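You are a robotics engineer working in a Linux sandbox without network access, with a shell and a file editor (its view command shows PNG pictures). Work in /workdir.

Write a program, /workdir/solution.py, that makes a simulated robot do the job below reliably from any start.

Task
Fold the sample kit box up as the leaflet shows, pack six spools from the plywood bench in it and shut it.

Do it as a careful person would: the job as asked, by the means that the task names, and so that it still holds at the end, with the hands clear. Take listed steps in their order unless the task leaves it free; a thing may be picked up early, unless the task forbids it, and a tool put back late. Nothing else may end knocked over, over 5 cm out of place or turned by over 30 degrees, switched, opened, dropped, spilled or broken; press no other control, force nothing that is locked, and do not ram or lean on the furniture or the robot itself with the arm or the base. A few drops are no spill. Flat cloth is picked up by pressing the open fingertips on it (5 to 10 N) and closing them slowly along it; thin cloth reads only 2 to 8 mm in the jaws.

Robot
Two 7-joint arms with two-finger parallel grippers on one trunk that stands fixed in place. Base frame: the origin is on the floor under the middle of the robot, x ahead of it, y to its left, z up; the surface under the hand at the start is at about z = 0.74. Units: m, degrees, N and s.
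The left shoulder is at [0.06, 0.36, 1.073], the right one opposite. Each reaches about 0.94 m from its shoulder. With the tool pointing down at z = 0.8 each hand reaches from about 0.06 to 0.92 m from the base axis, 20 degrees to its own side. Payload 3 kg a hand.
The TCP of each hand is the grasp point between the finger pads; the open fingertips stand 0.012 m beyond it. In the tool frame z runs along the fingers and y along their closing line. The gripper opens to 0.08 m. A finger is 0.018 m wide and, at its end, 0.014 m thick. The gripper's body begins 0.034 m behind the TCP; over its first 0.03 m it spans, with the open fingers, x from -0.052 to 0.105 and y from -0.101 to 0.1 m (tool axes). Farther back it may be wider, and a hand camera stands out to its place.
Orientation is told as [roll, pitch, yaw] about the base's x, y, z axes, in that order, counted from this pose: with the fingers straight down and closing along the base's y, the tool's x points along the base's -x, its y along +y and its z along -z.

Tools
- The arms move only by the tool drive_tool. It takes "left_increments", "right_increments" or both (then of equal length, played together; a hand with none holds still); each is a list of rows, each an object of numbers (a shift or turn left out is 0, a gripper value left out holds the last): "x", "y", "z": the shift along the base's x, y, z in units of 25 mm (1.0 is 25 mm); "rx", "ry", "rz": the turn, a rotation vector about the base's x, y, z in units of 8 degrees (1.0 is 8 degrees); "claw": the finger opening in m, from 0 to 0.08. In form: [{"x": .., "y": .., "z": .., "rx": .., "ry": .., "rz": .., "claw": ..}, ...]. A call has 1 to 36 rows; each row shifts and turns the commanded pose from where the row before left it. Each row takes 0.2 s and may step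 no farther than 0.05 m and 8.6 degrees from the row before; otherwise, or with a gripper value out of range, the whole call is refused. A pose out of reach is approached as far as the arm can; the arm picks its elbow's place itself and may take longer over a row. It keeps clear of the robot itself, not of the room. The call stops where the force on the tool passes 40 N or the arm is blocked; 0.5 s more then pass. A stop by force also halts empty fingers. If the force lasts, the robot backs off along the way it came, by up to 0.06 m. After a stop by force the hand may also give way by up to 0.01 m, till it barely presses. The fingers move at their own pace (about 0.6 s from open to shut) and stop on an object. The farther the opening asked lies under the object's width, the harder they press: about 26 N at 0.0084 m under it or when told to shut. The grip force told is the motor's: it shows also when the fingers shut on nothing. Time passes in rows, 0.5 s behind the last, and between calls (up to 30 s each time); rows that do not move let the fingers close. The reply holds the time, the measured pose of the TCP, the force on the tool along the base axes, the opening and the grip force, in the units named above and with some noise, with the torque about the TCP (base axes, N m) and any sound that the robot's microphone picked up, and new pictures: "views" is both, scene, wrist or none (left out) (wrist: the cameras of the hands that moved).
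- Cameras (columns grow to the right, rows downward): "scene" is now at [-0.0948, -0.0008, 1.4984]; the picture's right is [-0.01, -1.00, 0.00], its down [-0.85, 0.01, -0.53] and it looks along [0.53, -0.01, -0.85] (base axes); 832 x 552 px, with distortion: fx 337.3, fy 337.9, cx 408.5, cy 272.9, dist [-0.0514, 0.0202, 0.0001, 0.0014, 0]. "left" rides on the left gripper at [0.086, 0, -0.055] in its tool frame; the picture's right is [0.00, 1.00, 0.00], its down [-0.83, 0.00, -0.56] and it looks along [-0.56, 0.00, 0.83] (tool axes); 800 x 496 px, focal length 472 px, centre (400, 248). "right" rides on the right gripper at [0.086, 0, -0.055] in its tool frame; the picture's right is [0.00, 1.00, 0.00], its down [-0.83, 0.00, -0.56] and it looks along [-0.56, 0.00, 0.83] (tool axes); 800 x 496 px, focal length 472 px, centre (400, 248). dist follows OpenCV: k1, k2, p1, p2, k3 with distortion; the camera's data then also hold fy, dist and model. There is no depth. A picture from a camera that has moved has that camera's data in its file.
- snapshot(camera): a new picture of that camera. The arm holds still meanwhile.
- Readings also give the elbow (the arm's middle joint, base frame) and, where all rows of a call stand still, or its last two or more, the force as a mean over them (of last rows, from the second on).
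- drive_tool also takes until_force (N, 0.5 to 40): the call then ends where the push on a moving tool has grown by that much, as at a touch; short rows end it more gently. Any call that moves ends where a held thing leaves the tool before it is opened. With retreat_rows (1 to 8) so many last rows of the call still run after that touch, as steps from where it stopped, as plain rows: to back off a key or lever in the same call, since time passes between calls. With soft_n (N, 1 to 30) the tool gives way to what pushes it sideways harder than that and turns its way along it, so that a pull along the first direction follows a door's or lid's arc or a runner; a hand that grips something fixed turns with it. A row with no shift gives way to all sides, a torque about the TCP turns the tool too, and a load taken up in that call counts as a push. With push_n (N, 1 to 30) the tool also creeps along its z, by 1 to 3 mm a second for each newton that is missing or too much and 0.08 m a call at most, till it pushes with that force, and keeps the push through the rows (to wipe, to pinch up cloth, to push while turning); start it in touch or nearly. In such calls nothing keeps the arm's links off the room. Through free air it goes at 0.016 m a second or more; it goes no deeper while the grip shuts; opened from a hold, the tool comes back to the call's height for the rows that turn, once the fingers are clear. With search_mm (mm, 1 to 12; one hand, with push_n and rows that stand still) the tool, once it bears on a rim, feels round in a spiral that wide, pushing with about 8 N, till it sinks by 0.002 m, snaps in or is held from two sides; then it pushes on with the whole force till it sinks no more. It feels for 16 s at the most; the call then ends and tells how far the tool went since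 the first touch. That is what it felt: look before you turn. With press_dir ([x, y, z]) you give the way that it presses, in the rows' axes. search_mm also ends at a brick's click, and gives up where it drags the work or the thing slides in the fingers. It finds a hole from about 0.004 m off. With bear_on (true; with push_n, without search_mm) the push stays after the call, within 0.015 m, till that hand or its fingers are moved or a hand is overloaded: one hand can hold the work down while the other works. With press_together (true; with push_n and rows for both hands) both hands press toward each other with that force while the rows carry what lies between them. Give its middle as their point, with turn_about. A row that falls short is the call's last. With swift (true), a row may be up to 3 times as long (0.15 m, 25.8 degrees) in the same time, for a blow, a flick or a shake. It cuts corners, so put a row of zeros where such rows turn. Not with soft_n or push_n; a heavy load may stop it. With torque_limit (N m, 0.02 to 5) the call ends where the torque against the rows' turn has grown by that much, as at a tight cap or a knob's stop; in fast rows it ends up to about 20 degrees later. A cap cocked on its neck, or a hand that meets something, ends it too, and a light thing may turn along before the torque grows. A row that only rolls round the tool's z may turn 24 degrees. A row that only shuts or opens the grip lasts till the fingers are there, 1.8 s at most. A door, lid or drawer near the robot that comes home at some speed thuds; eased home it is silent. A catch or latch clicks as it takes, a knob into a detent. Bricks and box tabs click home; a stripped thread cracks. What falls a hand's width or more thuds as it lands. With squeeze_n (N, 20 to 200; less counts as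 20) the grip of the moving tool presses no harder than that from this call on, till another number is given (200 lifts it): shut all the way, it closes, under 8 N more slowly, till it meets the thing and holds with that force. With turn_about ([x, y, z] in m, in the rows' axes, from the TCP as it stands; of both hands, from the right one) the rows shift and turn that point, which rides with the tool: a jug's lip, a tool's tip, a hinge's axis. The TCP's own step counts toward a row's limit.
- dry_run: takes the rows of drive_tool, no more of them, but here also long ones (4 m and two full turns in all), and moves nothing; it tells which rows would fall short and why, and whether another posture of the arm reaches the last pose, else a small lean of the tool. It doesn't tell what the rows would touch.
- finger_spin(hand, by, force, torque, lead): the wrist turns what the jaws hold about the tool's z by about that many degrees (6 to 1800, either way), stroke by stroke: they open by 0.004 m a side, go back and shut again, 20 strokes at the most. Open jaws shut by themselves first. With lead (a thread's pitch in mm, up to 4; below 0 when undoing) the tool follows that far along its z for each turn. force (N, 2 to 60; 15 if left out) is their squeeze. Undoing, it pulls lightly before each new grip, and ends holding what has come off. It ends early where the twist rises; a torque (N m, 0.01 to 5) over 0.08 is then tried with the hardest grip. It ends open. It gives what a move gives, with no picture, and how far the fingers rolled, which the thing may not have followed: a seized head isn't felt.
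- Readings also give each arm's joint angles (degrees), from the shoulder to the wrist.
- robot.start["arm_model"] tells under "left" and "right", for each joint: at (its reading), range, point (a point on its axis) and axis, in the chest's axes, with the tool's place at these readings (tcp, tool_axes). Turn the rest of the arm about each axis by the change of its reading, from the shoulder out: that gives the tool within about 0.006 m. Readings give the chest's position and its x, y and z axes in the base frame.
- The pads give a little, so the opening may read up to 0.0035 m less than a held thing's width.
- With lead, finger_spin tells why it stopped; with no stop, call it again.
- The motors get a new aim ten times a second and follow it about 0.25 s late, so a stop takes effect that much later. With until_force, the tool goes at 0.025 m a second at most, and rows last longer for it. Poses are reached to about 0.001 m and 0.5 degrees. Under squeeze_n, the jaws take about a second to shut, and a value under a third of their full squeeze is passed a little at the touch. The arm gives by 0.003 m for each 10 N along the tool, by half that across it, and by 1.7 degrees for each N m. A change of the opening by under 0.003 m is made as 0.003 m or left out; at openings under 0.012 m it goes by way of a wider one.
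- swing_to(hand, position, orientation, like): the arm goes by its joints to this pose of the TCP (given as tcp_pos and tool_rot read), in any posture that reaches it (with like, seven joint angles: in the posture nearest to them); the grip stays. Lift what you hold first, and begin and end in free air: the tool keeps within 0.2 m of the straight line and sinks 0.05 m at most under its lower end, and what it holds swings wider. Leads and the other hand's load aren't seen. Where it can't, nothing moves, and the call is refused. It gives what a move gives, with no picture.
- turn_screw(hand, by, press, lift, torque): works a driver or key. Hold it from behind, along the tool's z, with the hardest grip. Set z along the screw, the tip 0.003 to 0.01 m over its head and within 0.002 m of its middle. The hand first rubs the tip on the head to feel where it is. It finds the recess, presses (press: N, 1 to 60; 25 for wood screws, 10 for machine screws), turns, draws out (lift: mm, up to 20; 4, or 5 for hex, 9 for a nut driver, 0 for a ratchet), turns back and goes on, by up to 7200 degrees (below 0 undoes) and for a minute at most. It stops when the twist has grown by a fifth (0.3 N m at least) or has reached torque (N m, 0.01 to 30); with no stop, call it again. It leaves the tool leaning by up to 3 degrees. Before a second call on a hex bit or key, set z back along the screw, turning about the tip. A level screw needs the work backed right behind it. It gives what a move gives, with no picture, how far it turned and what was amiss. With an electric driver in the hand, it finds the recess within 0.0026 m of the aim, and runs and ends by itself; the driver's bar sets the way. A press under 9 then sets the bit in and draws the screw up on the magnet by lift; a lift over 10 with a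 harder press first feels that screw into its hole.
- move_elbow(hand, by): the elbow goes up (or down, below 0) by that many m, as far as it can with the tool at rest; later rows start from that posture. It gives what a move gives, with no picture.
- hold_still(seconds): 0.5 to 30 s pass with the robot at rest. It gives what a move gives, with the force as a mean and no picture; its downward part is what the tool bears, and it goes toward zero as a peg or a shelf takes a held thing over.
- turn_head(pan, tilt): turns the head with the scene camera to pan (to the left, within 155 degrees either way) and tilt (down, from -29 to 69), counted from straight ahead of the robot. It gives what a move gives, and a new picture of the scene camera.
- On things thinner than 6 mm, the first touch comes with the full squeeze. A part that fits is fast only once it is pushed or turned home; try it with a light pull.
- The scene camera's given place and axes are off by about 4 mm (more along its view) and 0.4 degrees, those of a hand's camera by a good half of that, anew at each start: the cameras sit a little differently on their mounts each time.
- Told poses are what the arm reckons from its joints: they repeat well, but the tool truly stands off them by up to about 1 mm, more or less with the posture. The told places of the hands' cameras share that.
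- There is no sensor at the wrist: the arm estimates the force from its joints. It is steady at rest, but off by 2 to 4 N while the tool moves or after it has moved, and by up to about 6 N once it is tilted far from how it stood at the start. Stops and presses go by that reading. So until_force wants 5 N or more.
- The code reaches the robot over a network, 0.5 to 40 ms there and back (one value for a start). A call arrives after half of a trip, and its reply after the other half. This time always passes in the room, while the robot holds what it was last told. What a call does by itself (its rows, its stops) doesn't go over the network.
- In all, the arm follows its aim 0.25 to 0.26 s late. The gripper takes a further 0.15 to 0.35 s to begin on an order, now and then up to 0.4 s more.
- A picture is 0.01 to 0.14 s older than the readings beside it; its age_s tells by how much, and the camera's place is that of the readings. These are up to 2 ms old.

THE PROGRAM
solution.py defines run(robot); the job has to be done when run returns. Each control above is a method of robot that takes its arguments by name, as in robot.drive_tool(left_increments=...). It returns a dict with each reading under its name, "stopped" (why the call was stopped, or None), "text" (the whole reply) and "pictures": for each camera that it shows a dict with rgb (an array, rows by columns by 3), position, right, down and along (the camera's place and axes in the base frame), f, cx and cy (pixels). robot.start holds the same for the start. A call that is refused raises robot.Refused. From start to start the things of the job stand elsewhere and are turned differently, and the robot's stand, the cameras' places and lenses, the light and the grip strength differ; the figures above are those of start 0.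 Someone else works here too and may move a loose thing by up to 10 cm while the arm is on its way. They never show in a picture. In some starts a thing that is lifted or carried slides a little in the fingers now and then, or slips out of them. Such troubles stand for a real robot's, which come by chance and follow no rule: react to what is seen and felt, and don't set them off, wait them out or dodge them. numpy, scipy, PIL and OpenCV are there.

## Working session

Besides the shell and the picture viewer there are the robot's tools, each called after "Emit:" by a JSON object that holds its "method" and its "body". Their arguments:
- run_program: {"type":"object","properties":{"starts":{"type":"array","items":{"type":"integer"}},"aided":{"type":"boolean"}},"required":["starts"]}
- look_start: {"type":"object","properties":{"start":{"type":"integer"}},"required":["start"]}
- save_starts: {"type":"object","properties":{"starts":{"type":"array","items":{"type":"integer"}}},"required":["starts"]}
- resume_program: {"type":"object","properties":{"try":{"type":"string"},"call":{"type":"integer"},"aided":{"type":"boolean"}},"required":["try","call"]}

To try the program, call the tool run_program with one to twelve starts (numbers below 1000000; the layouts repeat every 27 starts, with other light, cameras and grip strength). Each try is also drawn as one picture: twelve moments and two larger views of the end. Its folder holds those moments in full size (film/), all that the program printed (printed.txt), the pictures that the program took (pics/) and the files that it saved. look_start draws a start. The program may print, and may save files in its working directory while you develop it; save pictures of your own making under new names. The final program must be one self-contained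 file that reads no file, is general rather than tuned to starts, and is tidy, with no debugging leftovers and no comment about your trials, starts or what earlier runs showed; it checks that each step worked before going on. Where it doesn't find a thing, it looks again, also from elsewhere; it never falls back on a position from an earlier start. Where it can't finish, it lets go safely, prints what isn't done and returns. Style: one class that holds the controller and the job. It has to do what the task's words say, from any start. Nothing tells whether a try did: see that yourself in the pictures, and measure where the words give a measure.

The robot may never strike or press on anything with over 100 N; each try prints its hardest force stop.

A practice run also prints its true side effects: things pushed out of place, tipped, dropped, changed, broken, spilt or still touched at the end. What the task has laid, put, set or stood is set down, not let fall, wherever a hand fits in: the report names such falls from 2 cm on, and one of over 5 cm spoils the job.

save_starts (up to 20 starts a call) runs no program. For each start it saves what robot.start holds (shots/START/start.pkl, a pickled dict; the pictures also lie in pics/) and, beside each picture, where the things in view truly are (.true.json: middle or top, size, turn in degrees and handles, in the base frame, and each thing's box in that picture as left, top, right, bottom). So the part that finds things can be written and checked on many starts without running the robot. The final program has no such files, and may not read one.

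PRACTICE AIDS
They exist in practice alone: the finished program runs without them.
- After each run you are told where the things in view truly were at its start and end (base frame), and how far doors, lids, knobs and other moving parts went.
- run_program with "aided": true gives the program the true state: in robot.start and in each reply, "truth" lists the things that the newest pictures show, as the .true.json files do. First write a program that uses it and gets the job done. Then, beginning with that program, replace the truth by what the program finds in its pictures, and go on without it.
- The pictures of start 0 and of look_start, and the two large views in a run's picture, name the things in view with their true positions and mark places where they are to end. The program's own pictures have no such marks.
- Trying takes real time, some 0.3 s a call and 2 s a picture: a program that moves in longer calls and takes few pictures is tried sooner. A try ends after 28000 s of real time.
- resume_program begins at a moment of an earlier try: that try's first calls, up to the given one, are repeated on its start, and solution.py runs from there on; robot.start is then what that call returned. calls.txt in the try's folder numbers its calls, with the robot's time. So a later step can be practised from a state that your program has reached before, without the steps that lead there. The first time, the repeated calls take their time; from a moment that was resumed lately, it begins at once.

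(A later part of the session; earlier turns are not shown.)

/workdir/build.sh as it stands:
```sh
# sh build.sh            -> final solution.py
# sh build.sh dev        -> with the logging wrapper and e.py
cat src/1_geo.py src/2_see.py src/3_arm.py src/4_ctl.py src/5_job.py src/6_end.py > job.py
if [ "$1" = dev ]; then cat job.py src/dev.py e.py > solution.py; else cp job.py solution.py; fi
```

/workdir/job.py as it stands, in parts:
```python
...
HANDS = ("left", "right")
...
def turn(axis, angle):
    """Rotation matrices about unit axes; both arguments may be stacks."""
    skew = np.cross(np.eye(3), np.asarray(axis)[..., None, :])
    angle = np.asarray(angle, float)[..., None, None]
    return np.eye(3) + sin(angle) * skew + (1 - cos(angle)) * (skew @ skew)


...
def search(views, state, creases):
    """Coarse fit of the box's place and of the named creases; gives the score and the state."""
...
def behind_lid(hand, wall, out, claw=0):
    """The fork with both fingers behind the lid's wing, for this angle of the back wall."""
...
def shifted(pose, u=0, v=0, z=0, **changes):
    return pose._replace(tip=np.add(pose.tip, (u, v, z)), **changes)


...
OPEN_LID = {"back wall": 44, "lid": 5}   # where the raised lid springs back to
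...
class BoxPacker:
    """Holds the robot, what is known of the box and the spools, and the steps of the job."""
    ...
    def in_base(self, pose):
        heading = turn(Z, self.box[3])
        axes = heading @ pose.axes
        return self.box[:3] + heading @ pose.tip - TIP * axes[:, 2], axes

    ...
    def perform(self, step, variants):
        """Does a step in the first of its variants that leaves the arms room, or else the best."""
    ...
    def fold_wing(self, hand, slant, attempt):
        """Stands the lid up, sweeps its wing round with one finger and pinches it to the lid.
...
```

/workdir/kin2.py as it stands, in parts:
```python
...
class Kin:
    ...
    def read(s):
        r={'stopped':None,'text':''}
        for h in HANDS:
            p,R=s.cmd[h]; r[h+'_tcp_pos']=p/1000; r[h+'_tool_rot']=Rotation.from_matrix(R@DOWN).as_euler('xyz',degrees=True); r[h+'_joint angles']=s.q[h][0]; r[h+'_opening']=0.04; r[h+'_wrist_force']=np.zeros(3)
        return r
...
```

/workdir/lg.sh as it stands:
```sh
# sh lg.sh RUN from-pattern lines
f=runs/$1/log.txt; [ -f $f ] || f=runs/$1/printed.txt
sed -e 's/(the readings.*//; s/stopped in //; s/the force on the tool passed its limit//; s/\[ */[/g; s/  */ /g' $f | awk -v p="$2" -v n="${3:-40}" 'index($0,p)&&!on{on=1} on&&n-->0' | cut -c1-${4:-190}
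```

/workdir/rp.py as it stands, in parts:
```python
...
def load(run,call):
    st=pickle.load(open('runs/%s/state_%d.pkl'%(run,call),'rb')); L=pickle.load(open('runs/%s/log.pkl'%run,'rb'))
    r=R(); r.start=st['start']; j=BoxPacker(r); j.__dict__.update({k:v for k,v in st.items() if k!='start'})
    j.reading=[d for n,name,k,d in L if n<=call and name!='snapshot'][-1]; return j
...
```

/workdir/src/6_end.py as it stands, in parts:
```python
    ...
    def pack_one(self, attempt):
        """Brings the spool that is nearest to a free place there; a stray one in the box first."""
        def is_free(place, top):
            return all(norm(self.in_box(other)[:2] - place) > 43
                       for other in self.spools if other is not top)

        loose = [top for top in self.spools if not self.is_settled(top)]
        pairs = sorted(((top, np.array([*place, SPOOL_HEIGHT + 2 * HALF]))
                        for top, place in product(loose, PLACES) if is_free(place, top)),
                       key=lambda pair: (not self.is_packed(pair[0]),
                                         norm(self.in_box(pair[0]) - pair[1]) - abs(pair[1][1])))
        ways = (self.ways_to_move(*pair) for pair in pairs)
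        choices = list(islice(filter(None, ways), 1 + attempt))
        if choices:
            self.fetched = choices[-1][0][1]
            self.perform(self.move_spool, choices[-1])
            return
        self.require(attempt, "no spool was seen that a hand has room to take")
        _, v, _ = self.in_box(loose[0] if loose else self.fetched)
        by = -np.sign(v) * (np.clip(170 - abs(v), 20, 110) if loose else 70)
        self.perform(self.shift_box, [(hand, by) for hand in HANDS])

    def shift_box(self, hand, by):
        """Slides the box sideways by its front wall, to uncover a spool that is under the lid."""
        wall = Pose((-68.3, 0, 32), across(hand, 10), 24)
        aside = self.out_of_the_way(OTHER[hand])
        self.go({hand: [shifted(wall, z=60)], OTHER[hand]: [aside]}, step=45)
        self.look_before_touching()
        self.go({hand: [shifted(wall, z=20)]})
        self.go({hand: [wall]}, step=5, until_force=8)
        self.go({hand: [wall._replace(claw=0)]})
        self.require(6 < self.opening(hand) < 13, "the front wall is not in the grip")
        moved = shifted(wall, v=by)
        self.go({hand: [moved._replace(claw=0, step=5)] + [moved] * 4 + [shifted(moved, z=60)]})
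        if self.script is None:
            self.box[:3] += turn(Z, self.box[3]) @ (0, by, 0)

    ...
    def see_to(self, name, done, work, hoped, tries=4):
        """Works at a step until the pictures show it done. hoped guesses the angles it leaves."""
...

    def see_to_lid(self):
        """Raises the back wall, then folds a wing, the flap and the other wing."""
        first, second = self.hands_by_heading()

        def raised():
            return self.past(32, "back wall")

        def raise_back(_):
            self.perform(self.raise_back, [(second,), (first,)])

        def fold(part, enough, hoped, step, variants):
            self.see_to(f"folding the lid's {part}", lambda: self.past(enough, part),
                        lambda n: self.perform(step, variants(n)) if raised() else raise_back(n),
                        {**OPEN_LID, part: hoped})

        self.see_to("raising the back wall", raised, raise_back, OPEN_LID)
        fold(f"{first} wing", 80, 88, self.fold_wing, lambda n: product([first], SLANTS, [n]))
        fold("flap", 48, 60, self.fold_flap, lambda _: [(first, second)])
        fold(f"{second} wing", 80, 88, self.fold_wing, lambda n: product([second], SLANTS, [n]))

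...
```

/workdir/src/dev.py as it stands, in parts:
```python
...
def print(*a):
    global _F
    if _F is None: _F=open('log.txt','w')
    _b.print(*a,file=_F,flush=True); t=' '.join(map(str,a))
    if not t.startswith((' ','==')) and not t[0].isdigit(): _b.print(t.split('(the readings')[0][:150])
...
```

```bash
cd /workdir; ls runs/067_start239/pics | grep -v json | tr '\n' ' '; echo; sh lg.sh 067_start302 "== folding the lid's right wing" 22; sh lg.sh 060_start24 "== folding the lid's right wing" 22;  sh lg.sh 061_start113 "== folding the lid's right wing" 16; cat runs/066_start302/printed.txt | cut -c1-200
```

```text
000_left.png 000_right.png 000_scene.png 001_scene.png 002_left.png 003_right.png 006_left.png 007_right.png 010_left.png 011_right.png 013_left.png 014_right.png 016_scene.png 017_left.png 018_right.png 030_scene.png 031_left.png 032_right.png 044_scene.png 045_left.png 046_right.png 063_scene.png 064_left.png 065_right.png 070_scene.png 071_left.png 072_right.png 082_scene.png 083_left.png 084_right.png 097_scene.png 098_left.png 099_right.png 107_scene.png 108_left.png 109_right.png 129_scene.png 130_left.png 131_right.png 139_scene.png 140_left.png 141_right.png 160_scene.png 161_left.png 162_right.png 170_scene.png 171_left.png 172_right.png 181_scene.png 182_left.png 183_right.png 204_scene.png 205_left.png 206_right.png 210_scene.png 211_left.png 212_right.png 225_scene.png 226_left.png 227_right.png 238_scene.png 239_left.png 240_right.png 253_scene.png 254_left.png 255_right.png 263_scene.png 264_left.png 265_right.png 278_scene.png 279_left.png 280_right.png 288_scene.png 289_left.png 290_right.png 310_scene.png 311_left.png 312_right.png 316_scene.png 317_left.png 318_right.png 339_scene.png 340_left.png 341_right.png 348_scene.png 349_left.png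 350_right.png 366_scene.png 367_left.png 368_right.png 372_left.png 377_left.png 385_scene.png 386_left.png 387_right.png 391_left.png 396_left.png 404_scene.png 405_left.png 406_right.png 413_right.png 418_right.png 426_scene.png 427_left.png 428_right.png 432_right.png 437_right.png 449_scene.png 450_left.png 451_right.png 458_left.png 463_left.png 471_scene.png 472_left.png 473_right.png 480_right.png 485_right.png 494_scene.png 495_left.png 496_right.png 500_scene.png 501_left.png 502_right.png 522_scene.png 523_left.png 524_right.png 
== folding the lid's right wing (call 194, t347)
 fold_wing['right', 20, 0] merits[-59, -38, -25]
203 t369 L[-30.7 11.5 86.1] F[-2 0 2] o69.6 R[198.1 -170.4 109.4] F[2 -2 -1] o29.8 
 fit@206 ok 292/319 [427.7 2.3 740.3 21.1]
207 t373 L[-29.4 11.7 3.8] F[0 6 23] o69.6 R[197.8 -170.6 59.8] F[3 -3 0] o29.8 
208 t378 (l F[1 5 23]) R[94.6 -109.7 96.6] F[6 -1 1] o29.6 
209 t383 (l F[-1 6 24]) R[65.4 -75.7 96.8] F[3 -9 3] o16.0 
210 t385 (l F[-1 6 24]) R[66.1 -75.1 96.8] F[4 -8 2] o7.2 
211 t389 wait (l F[-1 6 24]) (r F[4 -8 2]) 
212 t394 (l F[0 5 23]) R[133.4 -73.4 119.4] F[2 -2 3] o80.0 
213 t397 (l F[0 4 22]) R[133.5 -165.9 159.2] F[1 -1 1] o80.0 
214 t398 L[-29.3 11.3 7.1] F[-2 1 1] o69.6 
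215 t399 L[-28.6 11. 90.1] F[0 1 0] o69.6 
216 t401 L[130.4 216.6 238.2] F[-1 0 0] o69.6 R[-51.3 -238.5 248.9] F[1 -1 0] o80.0 
219 t409 L[129. 216.6 238.3] F[-1 0 1] o79.6 R[-50.9 -250.2 238. ] F[1 -1 0] o80.0 
 fit@222 ok 1006/1146 [428.2 1.1 740.3 21.8] BW=46(?)[48/54] LID=0(?)[47/55] rw=97(?)[145/151]
== folding the lid's flap (call 222, t409)
 fold_flap['right', 'left'] merits[25]
226 t419 L[146.8 160.9 134.7] F[3 0 1] o79.6 R[-30.9 -11.8 85.6] F[1 -1 0] o70.0 
 fit@229 ok 589/685 [428.4 1.1 740.3 21.7]
230 t423 L[146.7 160. 105.4] F[3 -1 2] o79.6 R[-30.1 -11.9 4.2] F[-3 -5 21] o70.0 
231 t428 L[78.6 85.8 151.2] F[3 1 2] o2.6 (r F[-2 -4 21]) 
== folding the lid's right wing (call 193, t346)
 fold_wing['right', 20, 0] merits[-62, -44, -28]
196 t360 L[-30.1 12. 85.6] F[0 2 2] o69.5 R[198.1 -171.2 109.2] F[2 -2 2] o29.7 
 fit@199 ok 388/501 [454.7 -21. 740.7 23.4]
200 t363 L[-29.4 12. 2.7] F[-3 2 20] o69.5 R[198.3 -171.2 60.2] F[2 -1 2] o29.7 
201 t368 (l F[-2 1 19]) R[95.1 -109.6 96.4] F[5 0 -1] o29.7 
202 t374 (l F[-1 4 19]) R[64.9 -73.6 97.2] F[3 -9 1] o16.5 
203 t375 R[65.2 -73.2 97.2] F[2 -2 1] o8.1 STOP row 3 (right hand): the held thing left the tool; the commanded pose is now the measured one
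204 t376 L[-29.2 12.1 3. ] F[1 2 19] o69.5 
205 t377 (l F[0 2 19]) R[65.5 -73.4 97. ] F[3 -6 1] o8.1 
206 t382 wait (l F[0 2 20]) 
207 t386 (l F[1 2 19]) R[133.6 -72.1 119.7] F[1 0 2] o80.1 
208 t389 (l F[1 1 18]) R[133.1 -164.8 159.6] F[2 -1 0] o80.1 
209 t390 L[-28.7 12.2 89.6] F[0 -2 2] o69.5 
210 t392 L[115.6 223.3 238.2] F[2 -1 2] o69.5 R[-85. -223.5 248.7] F[3 -1 1] o80.1 
213 t399 L[112.7 223. 238. ] F[-1 -1 2] o79.4 R[-85.2 -235.8 238.4] F[0 0 1] o80.1 
 fit@216 ok*** 948/1092 [445.8 -20.9 740.7 21.6] BW=45(?)[41/51] LID=1(?)[16/19] rw=91(?)[140/150]
== folding the flap (call 216, t399)
 fold_flap['right', 'left'] merits[25]
219 t409 L[146.5 159.8 135.1] F[0 1 0] o79.4 R[-30.7 -12. 86.6] F[0 -1 1] o70.0 
 fit@222 ok 501/678 [445. -19.5 740.7 21.5]
223 t413 L[147.4 160.4 104.9] F[2 1 0] o79.4 R[-30.2 -12. 3.6] F[-4 -4 18] o70.0 
== folding the lid's right wing (call 200, t351)
 fold_wing['right', 20, 0] merits[-54, -33, -20]
206 t369 L[-30.3 12.3 85.8] F[1 2 2] o69.8 R[198.3 -171.5 109.6] F[0 0 -1] o30.5 
 fit@209 ok* 325/423 [424.4 5.2 739.6 21. ]
210 t373 L[-30. 11.6 7.1] F[-4 8 32] o69.7 R[198.4 -171.3 60.1] F[-1 0 0] o30.5 
211 t378 (l F[-4 7 32]) R[95.1 -110.4 96.6] F[1 -2 0] o30.2 
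212 t383 (l F[-4 7 31]) R[65.6 -75. 97.3] F[0 -7 2] o16.7 
213 t385 R[65.9 -74.1 97.2] F[-1 -2 1] o8.4 STOP row 2 (right hand): the held thing left the tool; the commanded pose is now the measured one
214 t386 L[-29.7 11.4 7. ] F[-3 1 12] o69.8 STOP row 3 (right hand): the held thing left the tool; the commanded pose is now the measured one
215 t387 R[66.4 -74.2 97.4] F[0 -2 1] o7.7 
216 t389 L[-29.8 11.5 6.8] F[-5 3 32] o69.8 
217 t390 (l F[-5 3 32]) R[66. -74.1 97.3] F[0 -7 2] o7.6 
218 t394 wait (l F[-4 4 32]) (r F[0 -7 2]) 
219 t399 (l F[-4 3 31]) R[133. -72. 120.1] F[-1 -1 1] o80.0 
220 t402 (l F[-3 2 30]) R[133. -164.2 159.1] F[-1 0 -1] o80.0 
221 t403 L[-29.3 11.5 9.3] F[0 0 0] o69.8 
folding the lid's left wing: stopped in row 2 (right hand): the force on the tool passed its limit at 40 N (the readings are from after the stop); the commanded pose is now the measured one
The box is folded, packed and shut.
```

View /workdir/runs/067_start239/pics/210_scene.png

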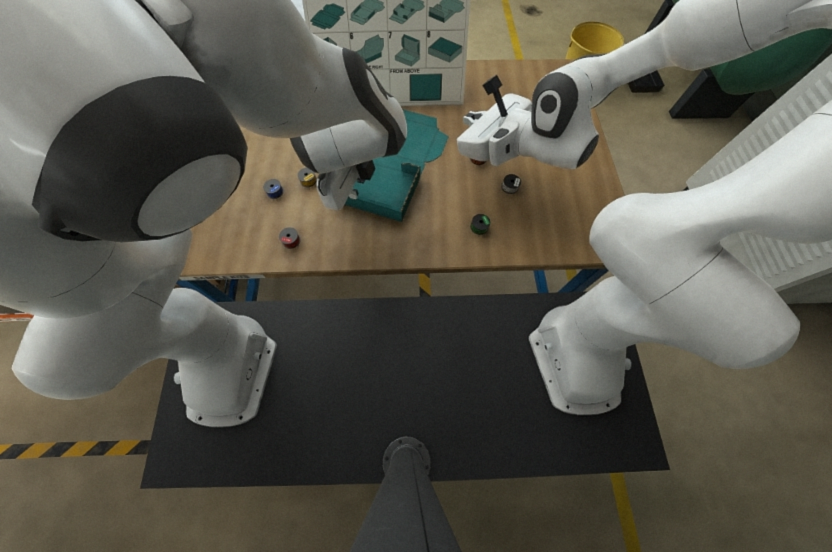

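View /workdir/runs/067_start239/pics/000_scene.png

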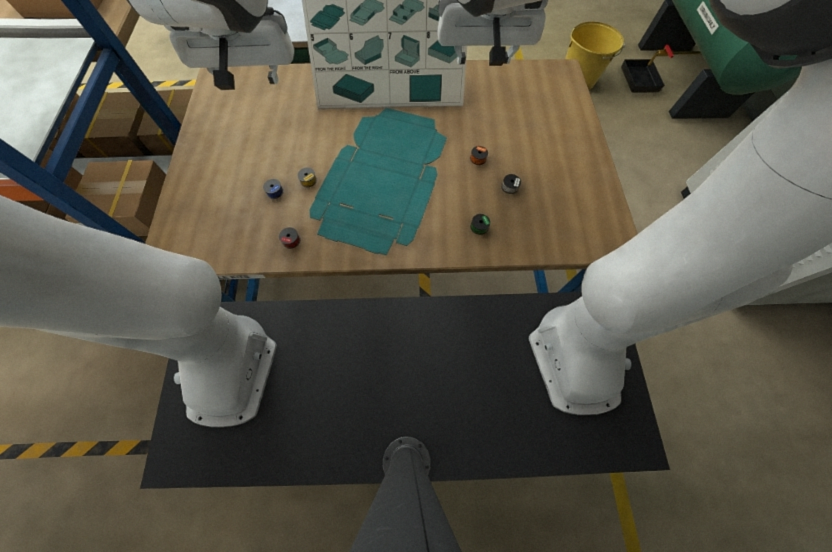

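```bash
cd /workdir; cat > tmp/m2.py <<'EOF'
import sys,pickle,glob,re,numpy as np
sys.path.insert(0,'/workdir')
from job import *
np.set_printoptions(suppress=True,precision=0,linewidth=200)
rows=[]
for f in sorted(glob.glob('runs/0[56][0-9]_*/log.txt')):
    t=open(f).read()
    m=re.search(r"== folding the lid's (\w+) wing \(call (\d+).*\n(.*\n)*?  fold_wing(.*) merits(.*)",t)
    if not m: continue
    d=f[:-8]; s=int(d.split('start')[1])
    try: st=pickle.load(open(f'{d}/state_{m.group(2)}.pkl','rb'))
    except Exception: continue
    if 'leaflet' not in st: continue
    b=st['box']
    c=max((b[:3]+turn(Z,b[3])@(264,284*k,0))[0] for k in (1,-1))-st['leaflet']-31
    rows.append((s%27,d[5:],b[[0,1,3]],round(st['leaflet']),round(c),m.group(4),m.group(5)))
seen={}
for r in sorted(rows,key=lambda r:r[1]): seen[r[0]]=r
for r in sorted(seen.values(),key=lambda r:-r[4]): print(*r)
EOF
python3 tmp/m2.py; ls shots | head -3; python3 - <<'EOF'
import json,glob
for s in (23,24,5,19,2):
    for f in glob.glob(f'/workdir/shots/{s}/pics/*scene*.true.json')+glob.glob(f'/workdir/shots/{s}/*scene*.true.json'):
        T=json.load(open(f)); T=T if isinstance(T,list) else T.get('things',T)
        print(s,[ (x['name'],x.get('centre'),x.get('size'),x.get('yaw')) for x in T if 'leaf' in x['name'] or x['name']=='sample kit box'])
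EOF
```

```text
23 067_start239 [461.  60. -21.] 745 33 ['left', 20, 0] [-61, -41, -27]
24 060_start24 [454. -21.  24.] 746 33 ['right', 20, 0] [-62, -44, -28]
5 067_start302 [428.   1.  21.] 716 30 ['right', 20, 0] [-59, -38, -25]
13 054_start40 [507.  21. -19.] 793 25 ['left', 20, 0] [-289, -32, -19]
19 060_start19 [481.  20. -16.] 767 14 ['left', 20, 0] [-41, -18, -9]
2 061_start110 [ 498. -138.   15.] 784 12 ['right', 20, 0] [-39, -15, -9]
6 067_start303 [384.  17.  15.] 670 11 ['right', 20, 0] [-38, -14, -7]
12 058_start66 [434. -56. -13.] 723 1 ['left', 20, 0] [-29, -3, 1]
18 060_start18 [396. -28. -12.] 687 -3 ['left', 20, 0] [-25, 0, 2]
22 060_start22 [413. -95.  12.] 704 -5 ['right', 30, 0] [-22, 3, 4]
11 061_start119 [388. -90.  11.] 678 -9 ['right', 30, 0] [-18, 8, 8]
17 060_start17 [ 467. -175.   10.] 756 -11 ['right', 20, 0] [-16, 11, 13]
20 060_start20 [393.  12.  -8.] 677 -13 ['left', 30, 0] [-13, 12]
25 060_start25 [390. -53.   8.] 675 -14 ['right', 30, 0] [-12, 13]
10 061_start118 [427. -45.  -9.] 718 -17 ['left', 30, 0] [-10, 17]
15 060_start15 [ 485. -141.   -8.] 776 -19 ['left', 30, 0] [-8, 17]
21 060_start21 [432. -82.  -7.] 717 -19 ['left', 30, 0] [-7, 18]
8 061_start116 [ 470. -119.   -8.] 760 -21 ['left', 30, 0] [-5, 22]
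1 061_start109 [503.  47.   7.] 791 -21 ['right', 30, 0] [-5, 21]
0 061_start108 [403. -18.   6.] 693 -29 ['right', 30, 0] [2, 25]
7 061_start115 [586.  16.   5.] 874 -30 ['right', 30, 0] [-251, 22]
4 061_start112 [404. -41.   5.] 690 -31 ['right', 30, 0] [4, 25]
16 060_start16 [502.  -2.  -3.] 783 -35 ['left', 30, 0] [9, 25]
9 062_start117 [ 454. -108.    2.] 736 -37 ['right', 30, 0] [10, 25]
14 060_start14 [497. -81.  -2.] 780 -40 ['left', 40, 0] [14]
3 061_start111 [503.  30.   2.] 785 -41 ['right', 40, 0] [14]
0
1
10
5 [('sample kit box', [0.418, 0.0, 0.741], [0.188, 0.143, 0.003], -70.0)]
2 [('sample kit box', [0.486, -0.128, 0.741], [0.188, 0.143, 0.003], -74.0)]
```

```bash
cd /workdir; python3 - <<'EOF'
p='src/6_end.py'; s=open(p).read()
def rep(a,b):
    global s
    assert s.count(a)==1,a
    s=s.replace(a,b)
rep('''[(hand, by) for hand in HANDS])

    def shift_box(self, hand, by):
        """Slides the box sideways by its front wall, to uncover a spool that is under the lid."""
''','''[(hand, 0, by) for hand in HANDS])

    def shift_box(self, hand, u, v):
        """Slides the box by its front wall, to uncover a spool or to get room behind the lid."""
''')
rep("moved = shifted(wall, v=by)","moved = shifted(wall, u, v)")
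rep("@ (0, by, 0)","@ (u, v, 0)")
rep('''    def see_to_lid(self):
''','''    def crowding(self):
        """By how much the body of a hand behind the lid would come too near the leaflet."""
        poses = [self.in_base(behind_lid(hand, 32, 160, 30)) for hand in HANDS]
        farthest = max(tcp[0] - 72 * axes[0, 2] + 104 * abs(axes[0, 1]) for tcp, axes in poses)
        return farthest - self.leaflet - 37

    def see_to_lid(self):
''')
rep('''        def fold(part, enough''','''        def make_room(_):
            self.perform(self.shift_box, [(hand, -10 - self.crowding(), 0) for hand in HANDS])

        def fold(part, enough''')
rep('''raised, raise_back, OPEN_LID)
''','''raised, raise_back, OPEN_LID)
        self.see_to("making room behind the lid", lambda: self.crowding() < 0, make_room, OPEN_LID)
''')
open(p,'w').write(s)
EOF
sh build.sh dev; cat e.py; awk 'length>100' job.py; cat > tmp/m3.py <<'EOF'
exec(open('tmp/m2.py').read().split('seen={}')[0])
seen={}
for r in sorted(rows,key=lambda r:r[1]): seen[r[0]]=r
for r in sorted(seen.values(),key=lambda r:-r[4])[:12]:
    j=BoxPacker.__new__(BoxPacker); j.box=np.r_[r[2][0],r[2][1],740,r[2][2]]; j.leaflet=r[3]
    print(r[0],r[4],r[6],round(j.crowding(),1))
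EOF
python3 tmp/m3.py
```

```text
def run(robot):
    Dev(robot).run()
23 33 [-61, -41, -27] 26.4
24 33 [-62, -44, -28] 27.0
5 30 [-59, -38, -25] 23.8
13 25 [-289, -32, -19] 19.5
19 14 [-41, -18, -9] 7.5
2 12 [-39, -15, -9] 6.2
6 11 [-38, -14, -7] 5.0
12 1 [-29, -3, 1] -5.1
18 -3 [-25, 0, 2] -9.3
22 -5 [-22, 3, 4] -11.3
11 -9 [-18, 8, 8] -14.9
17 -11 [-16, 11, 13] -17.5
```

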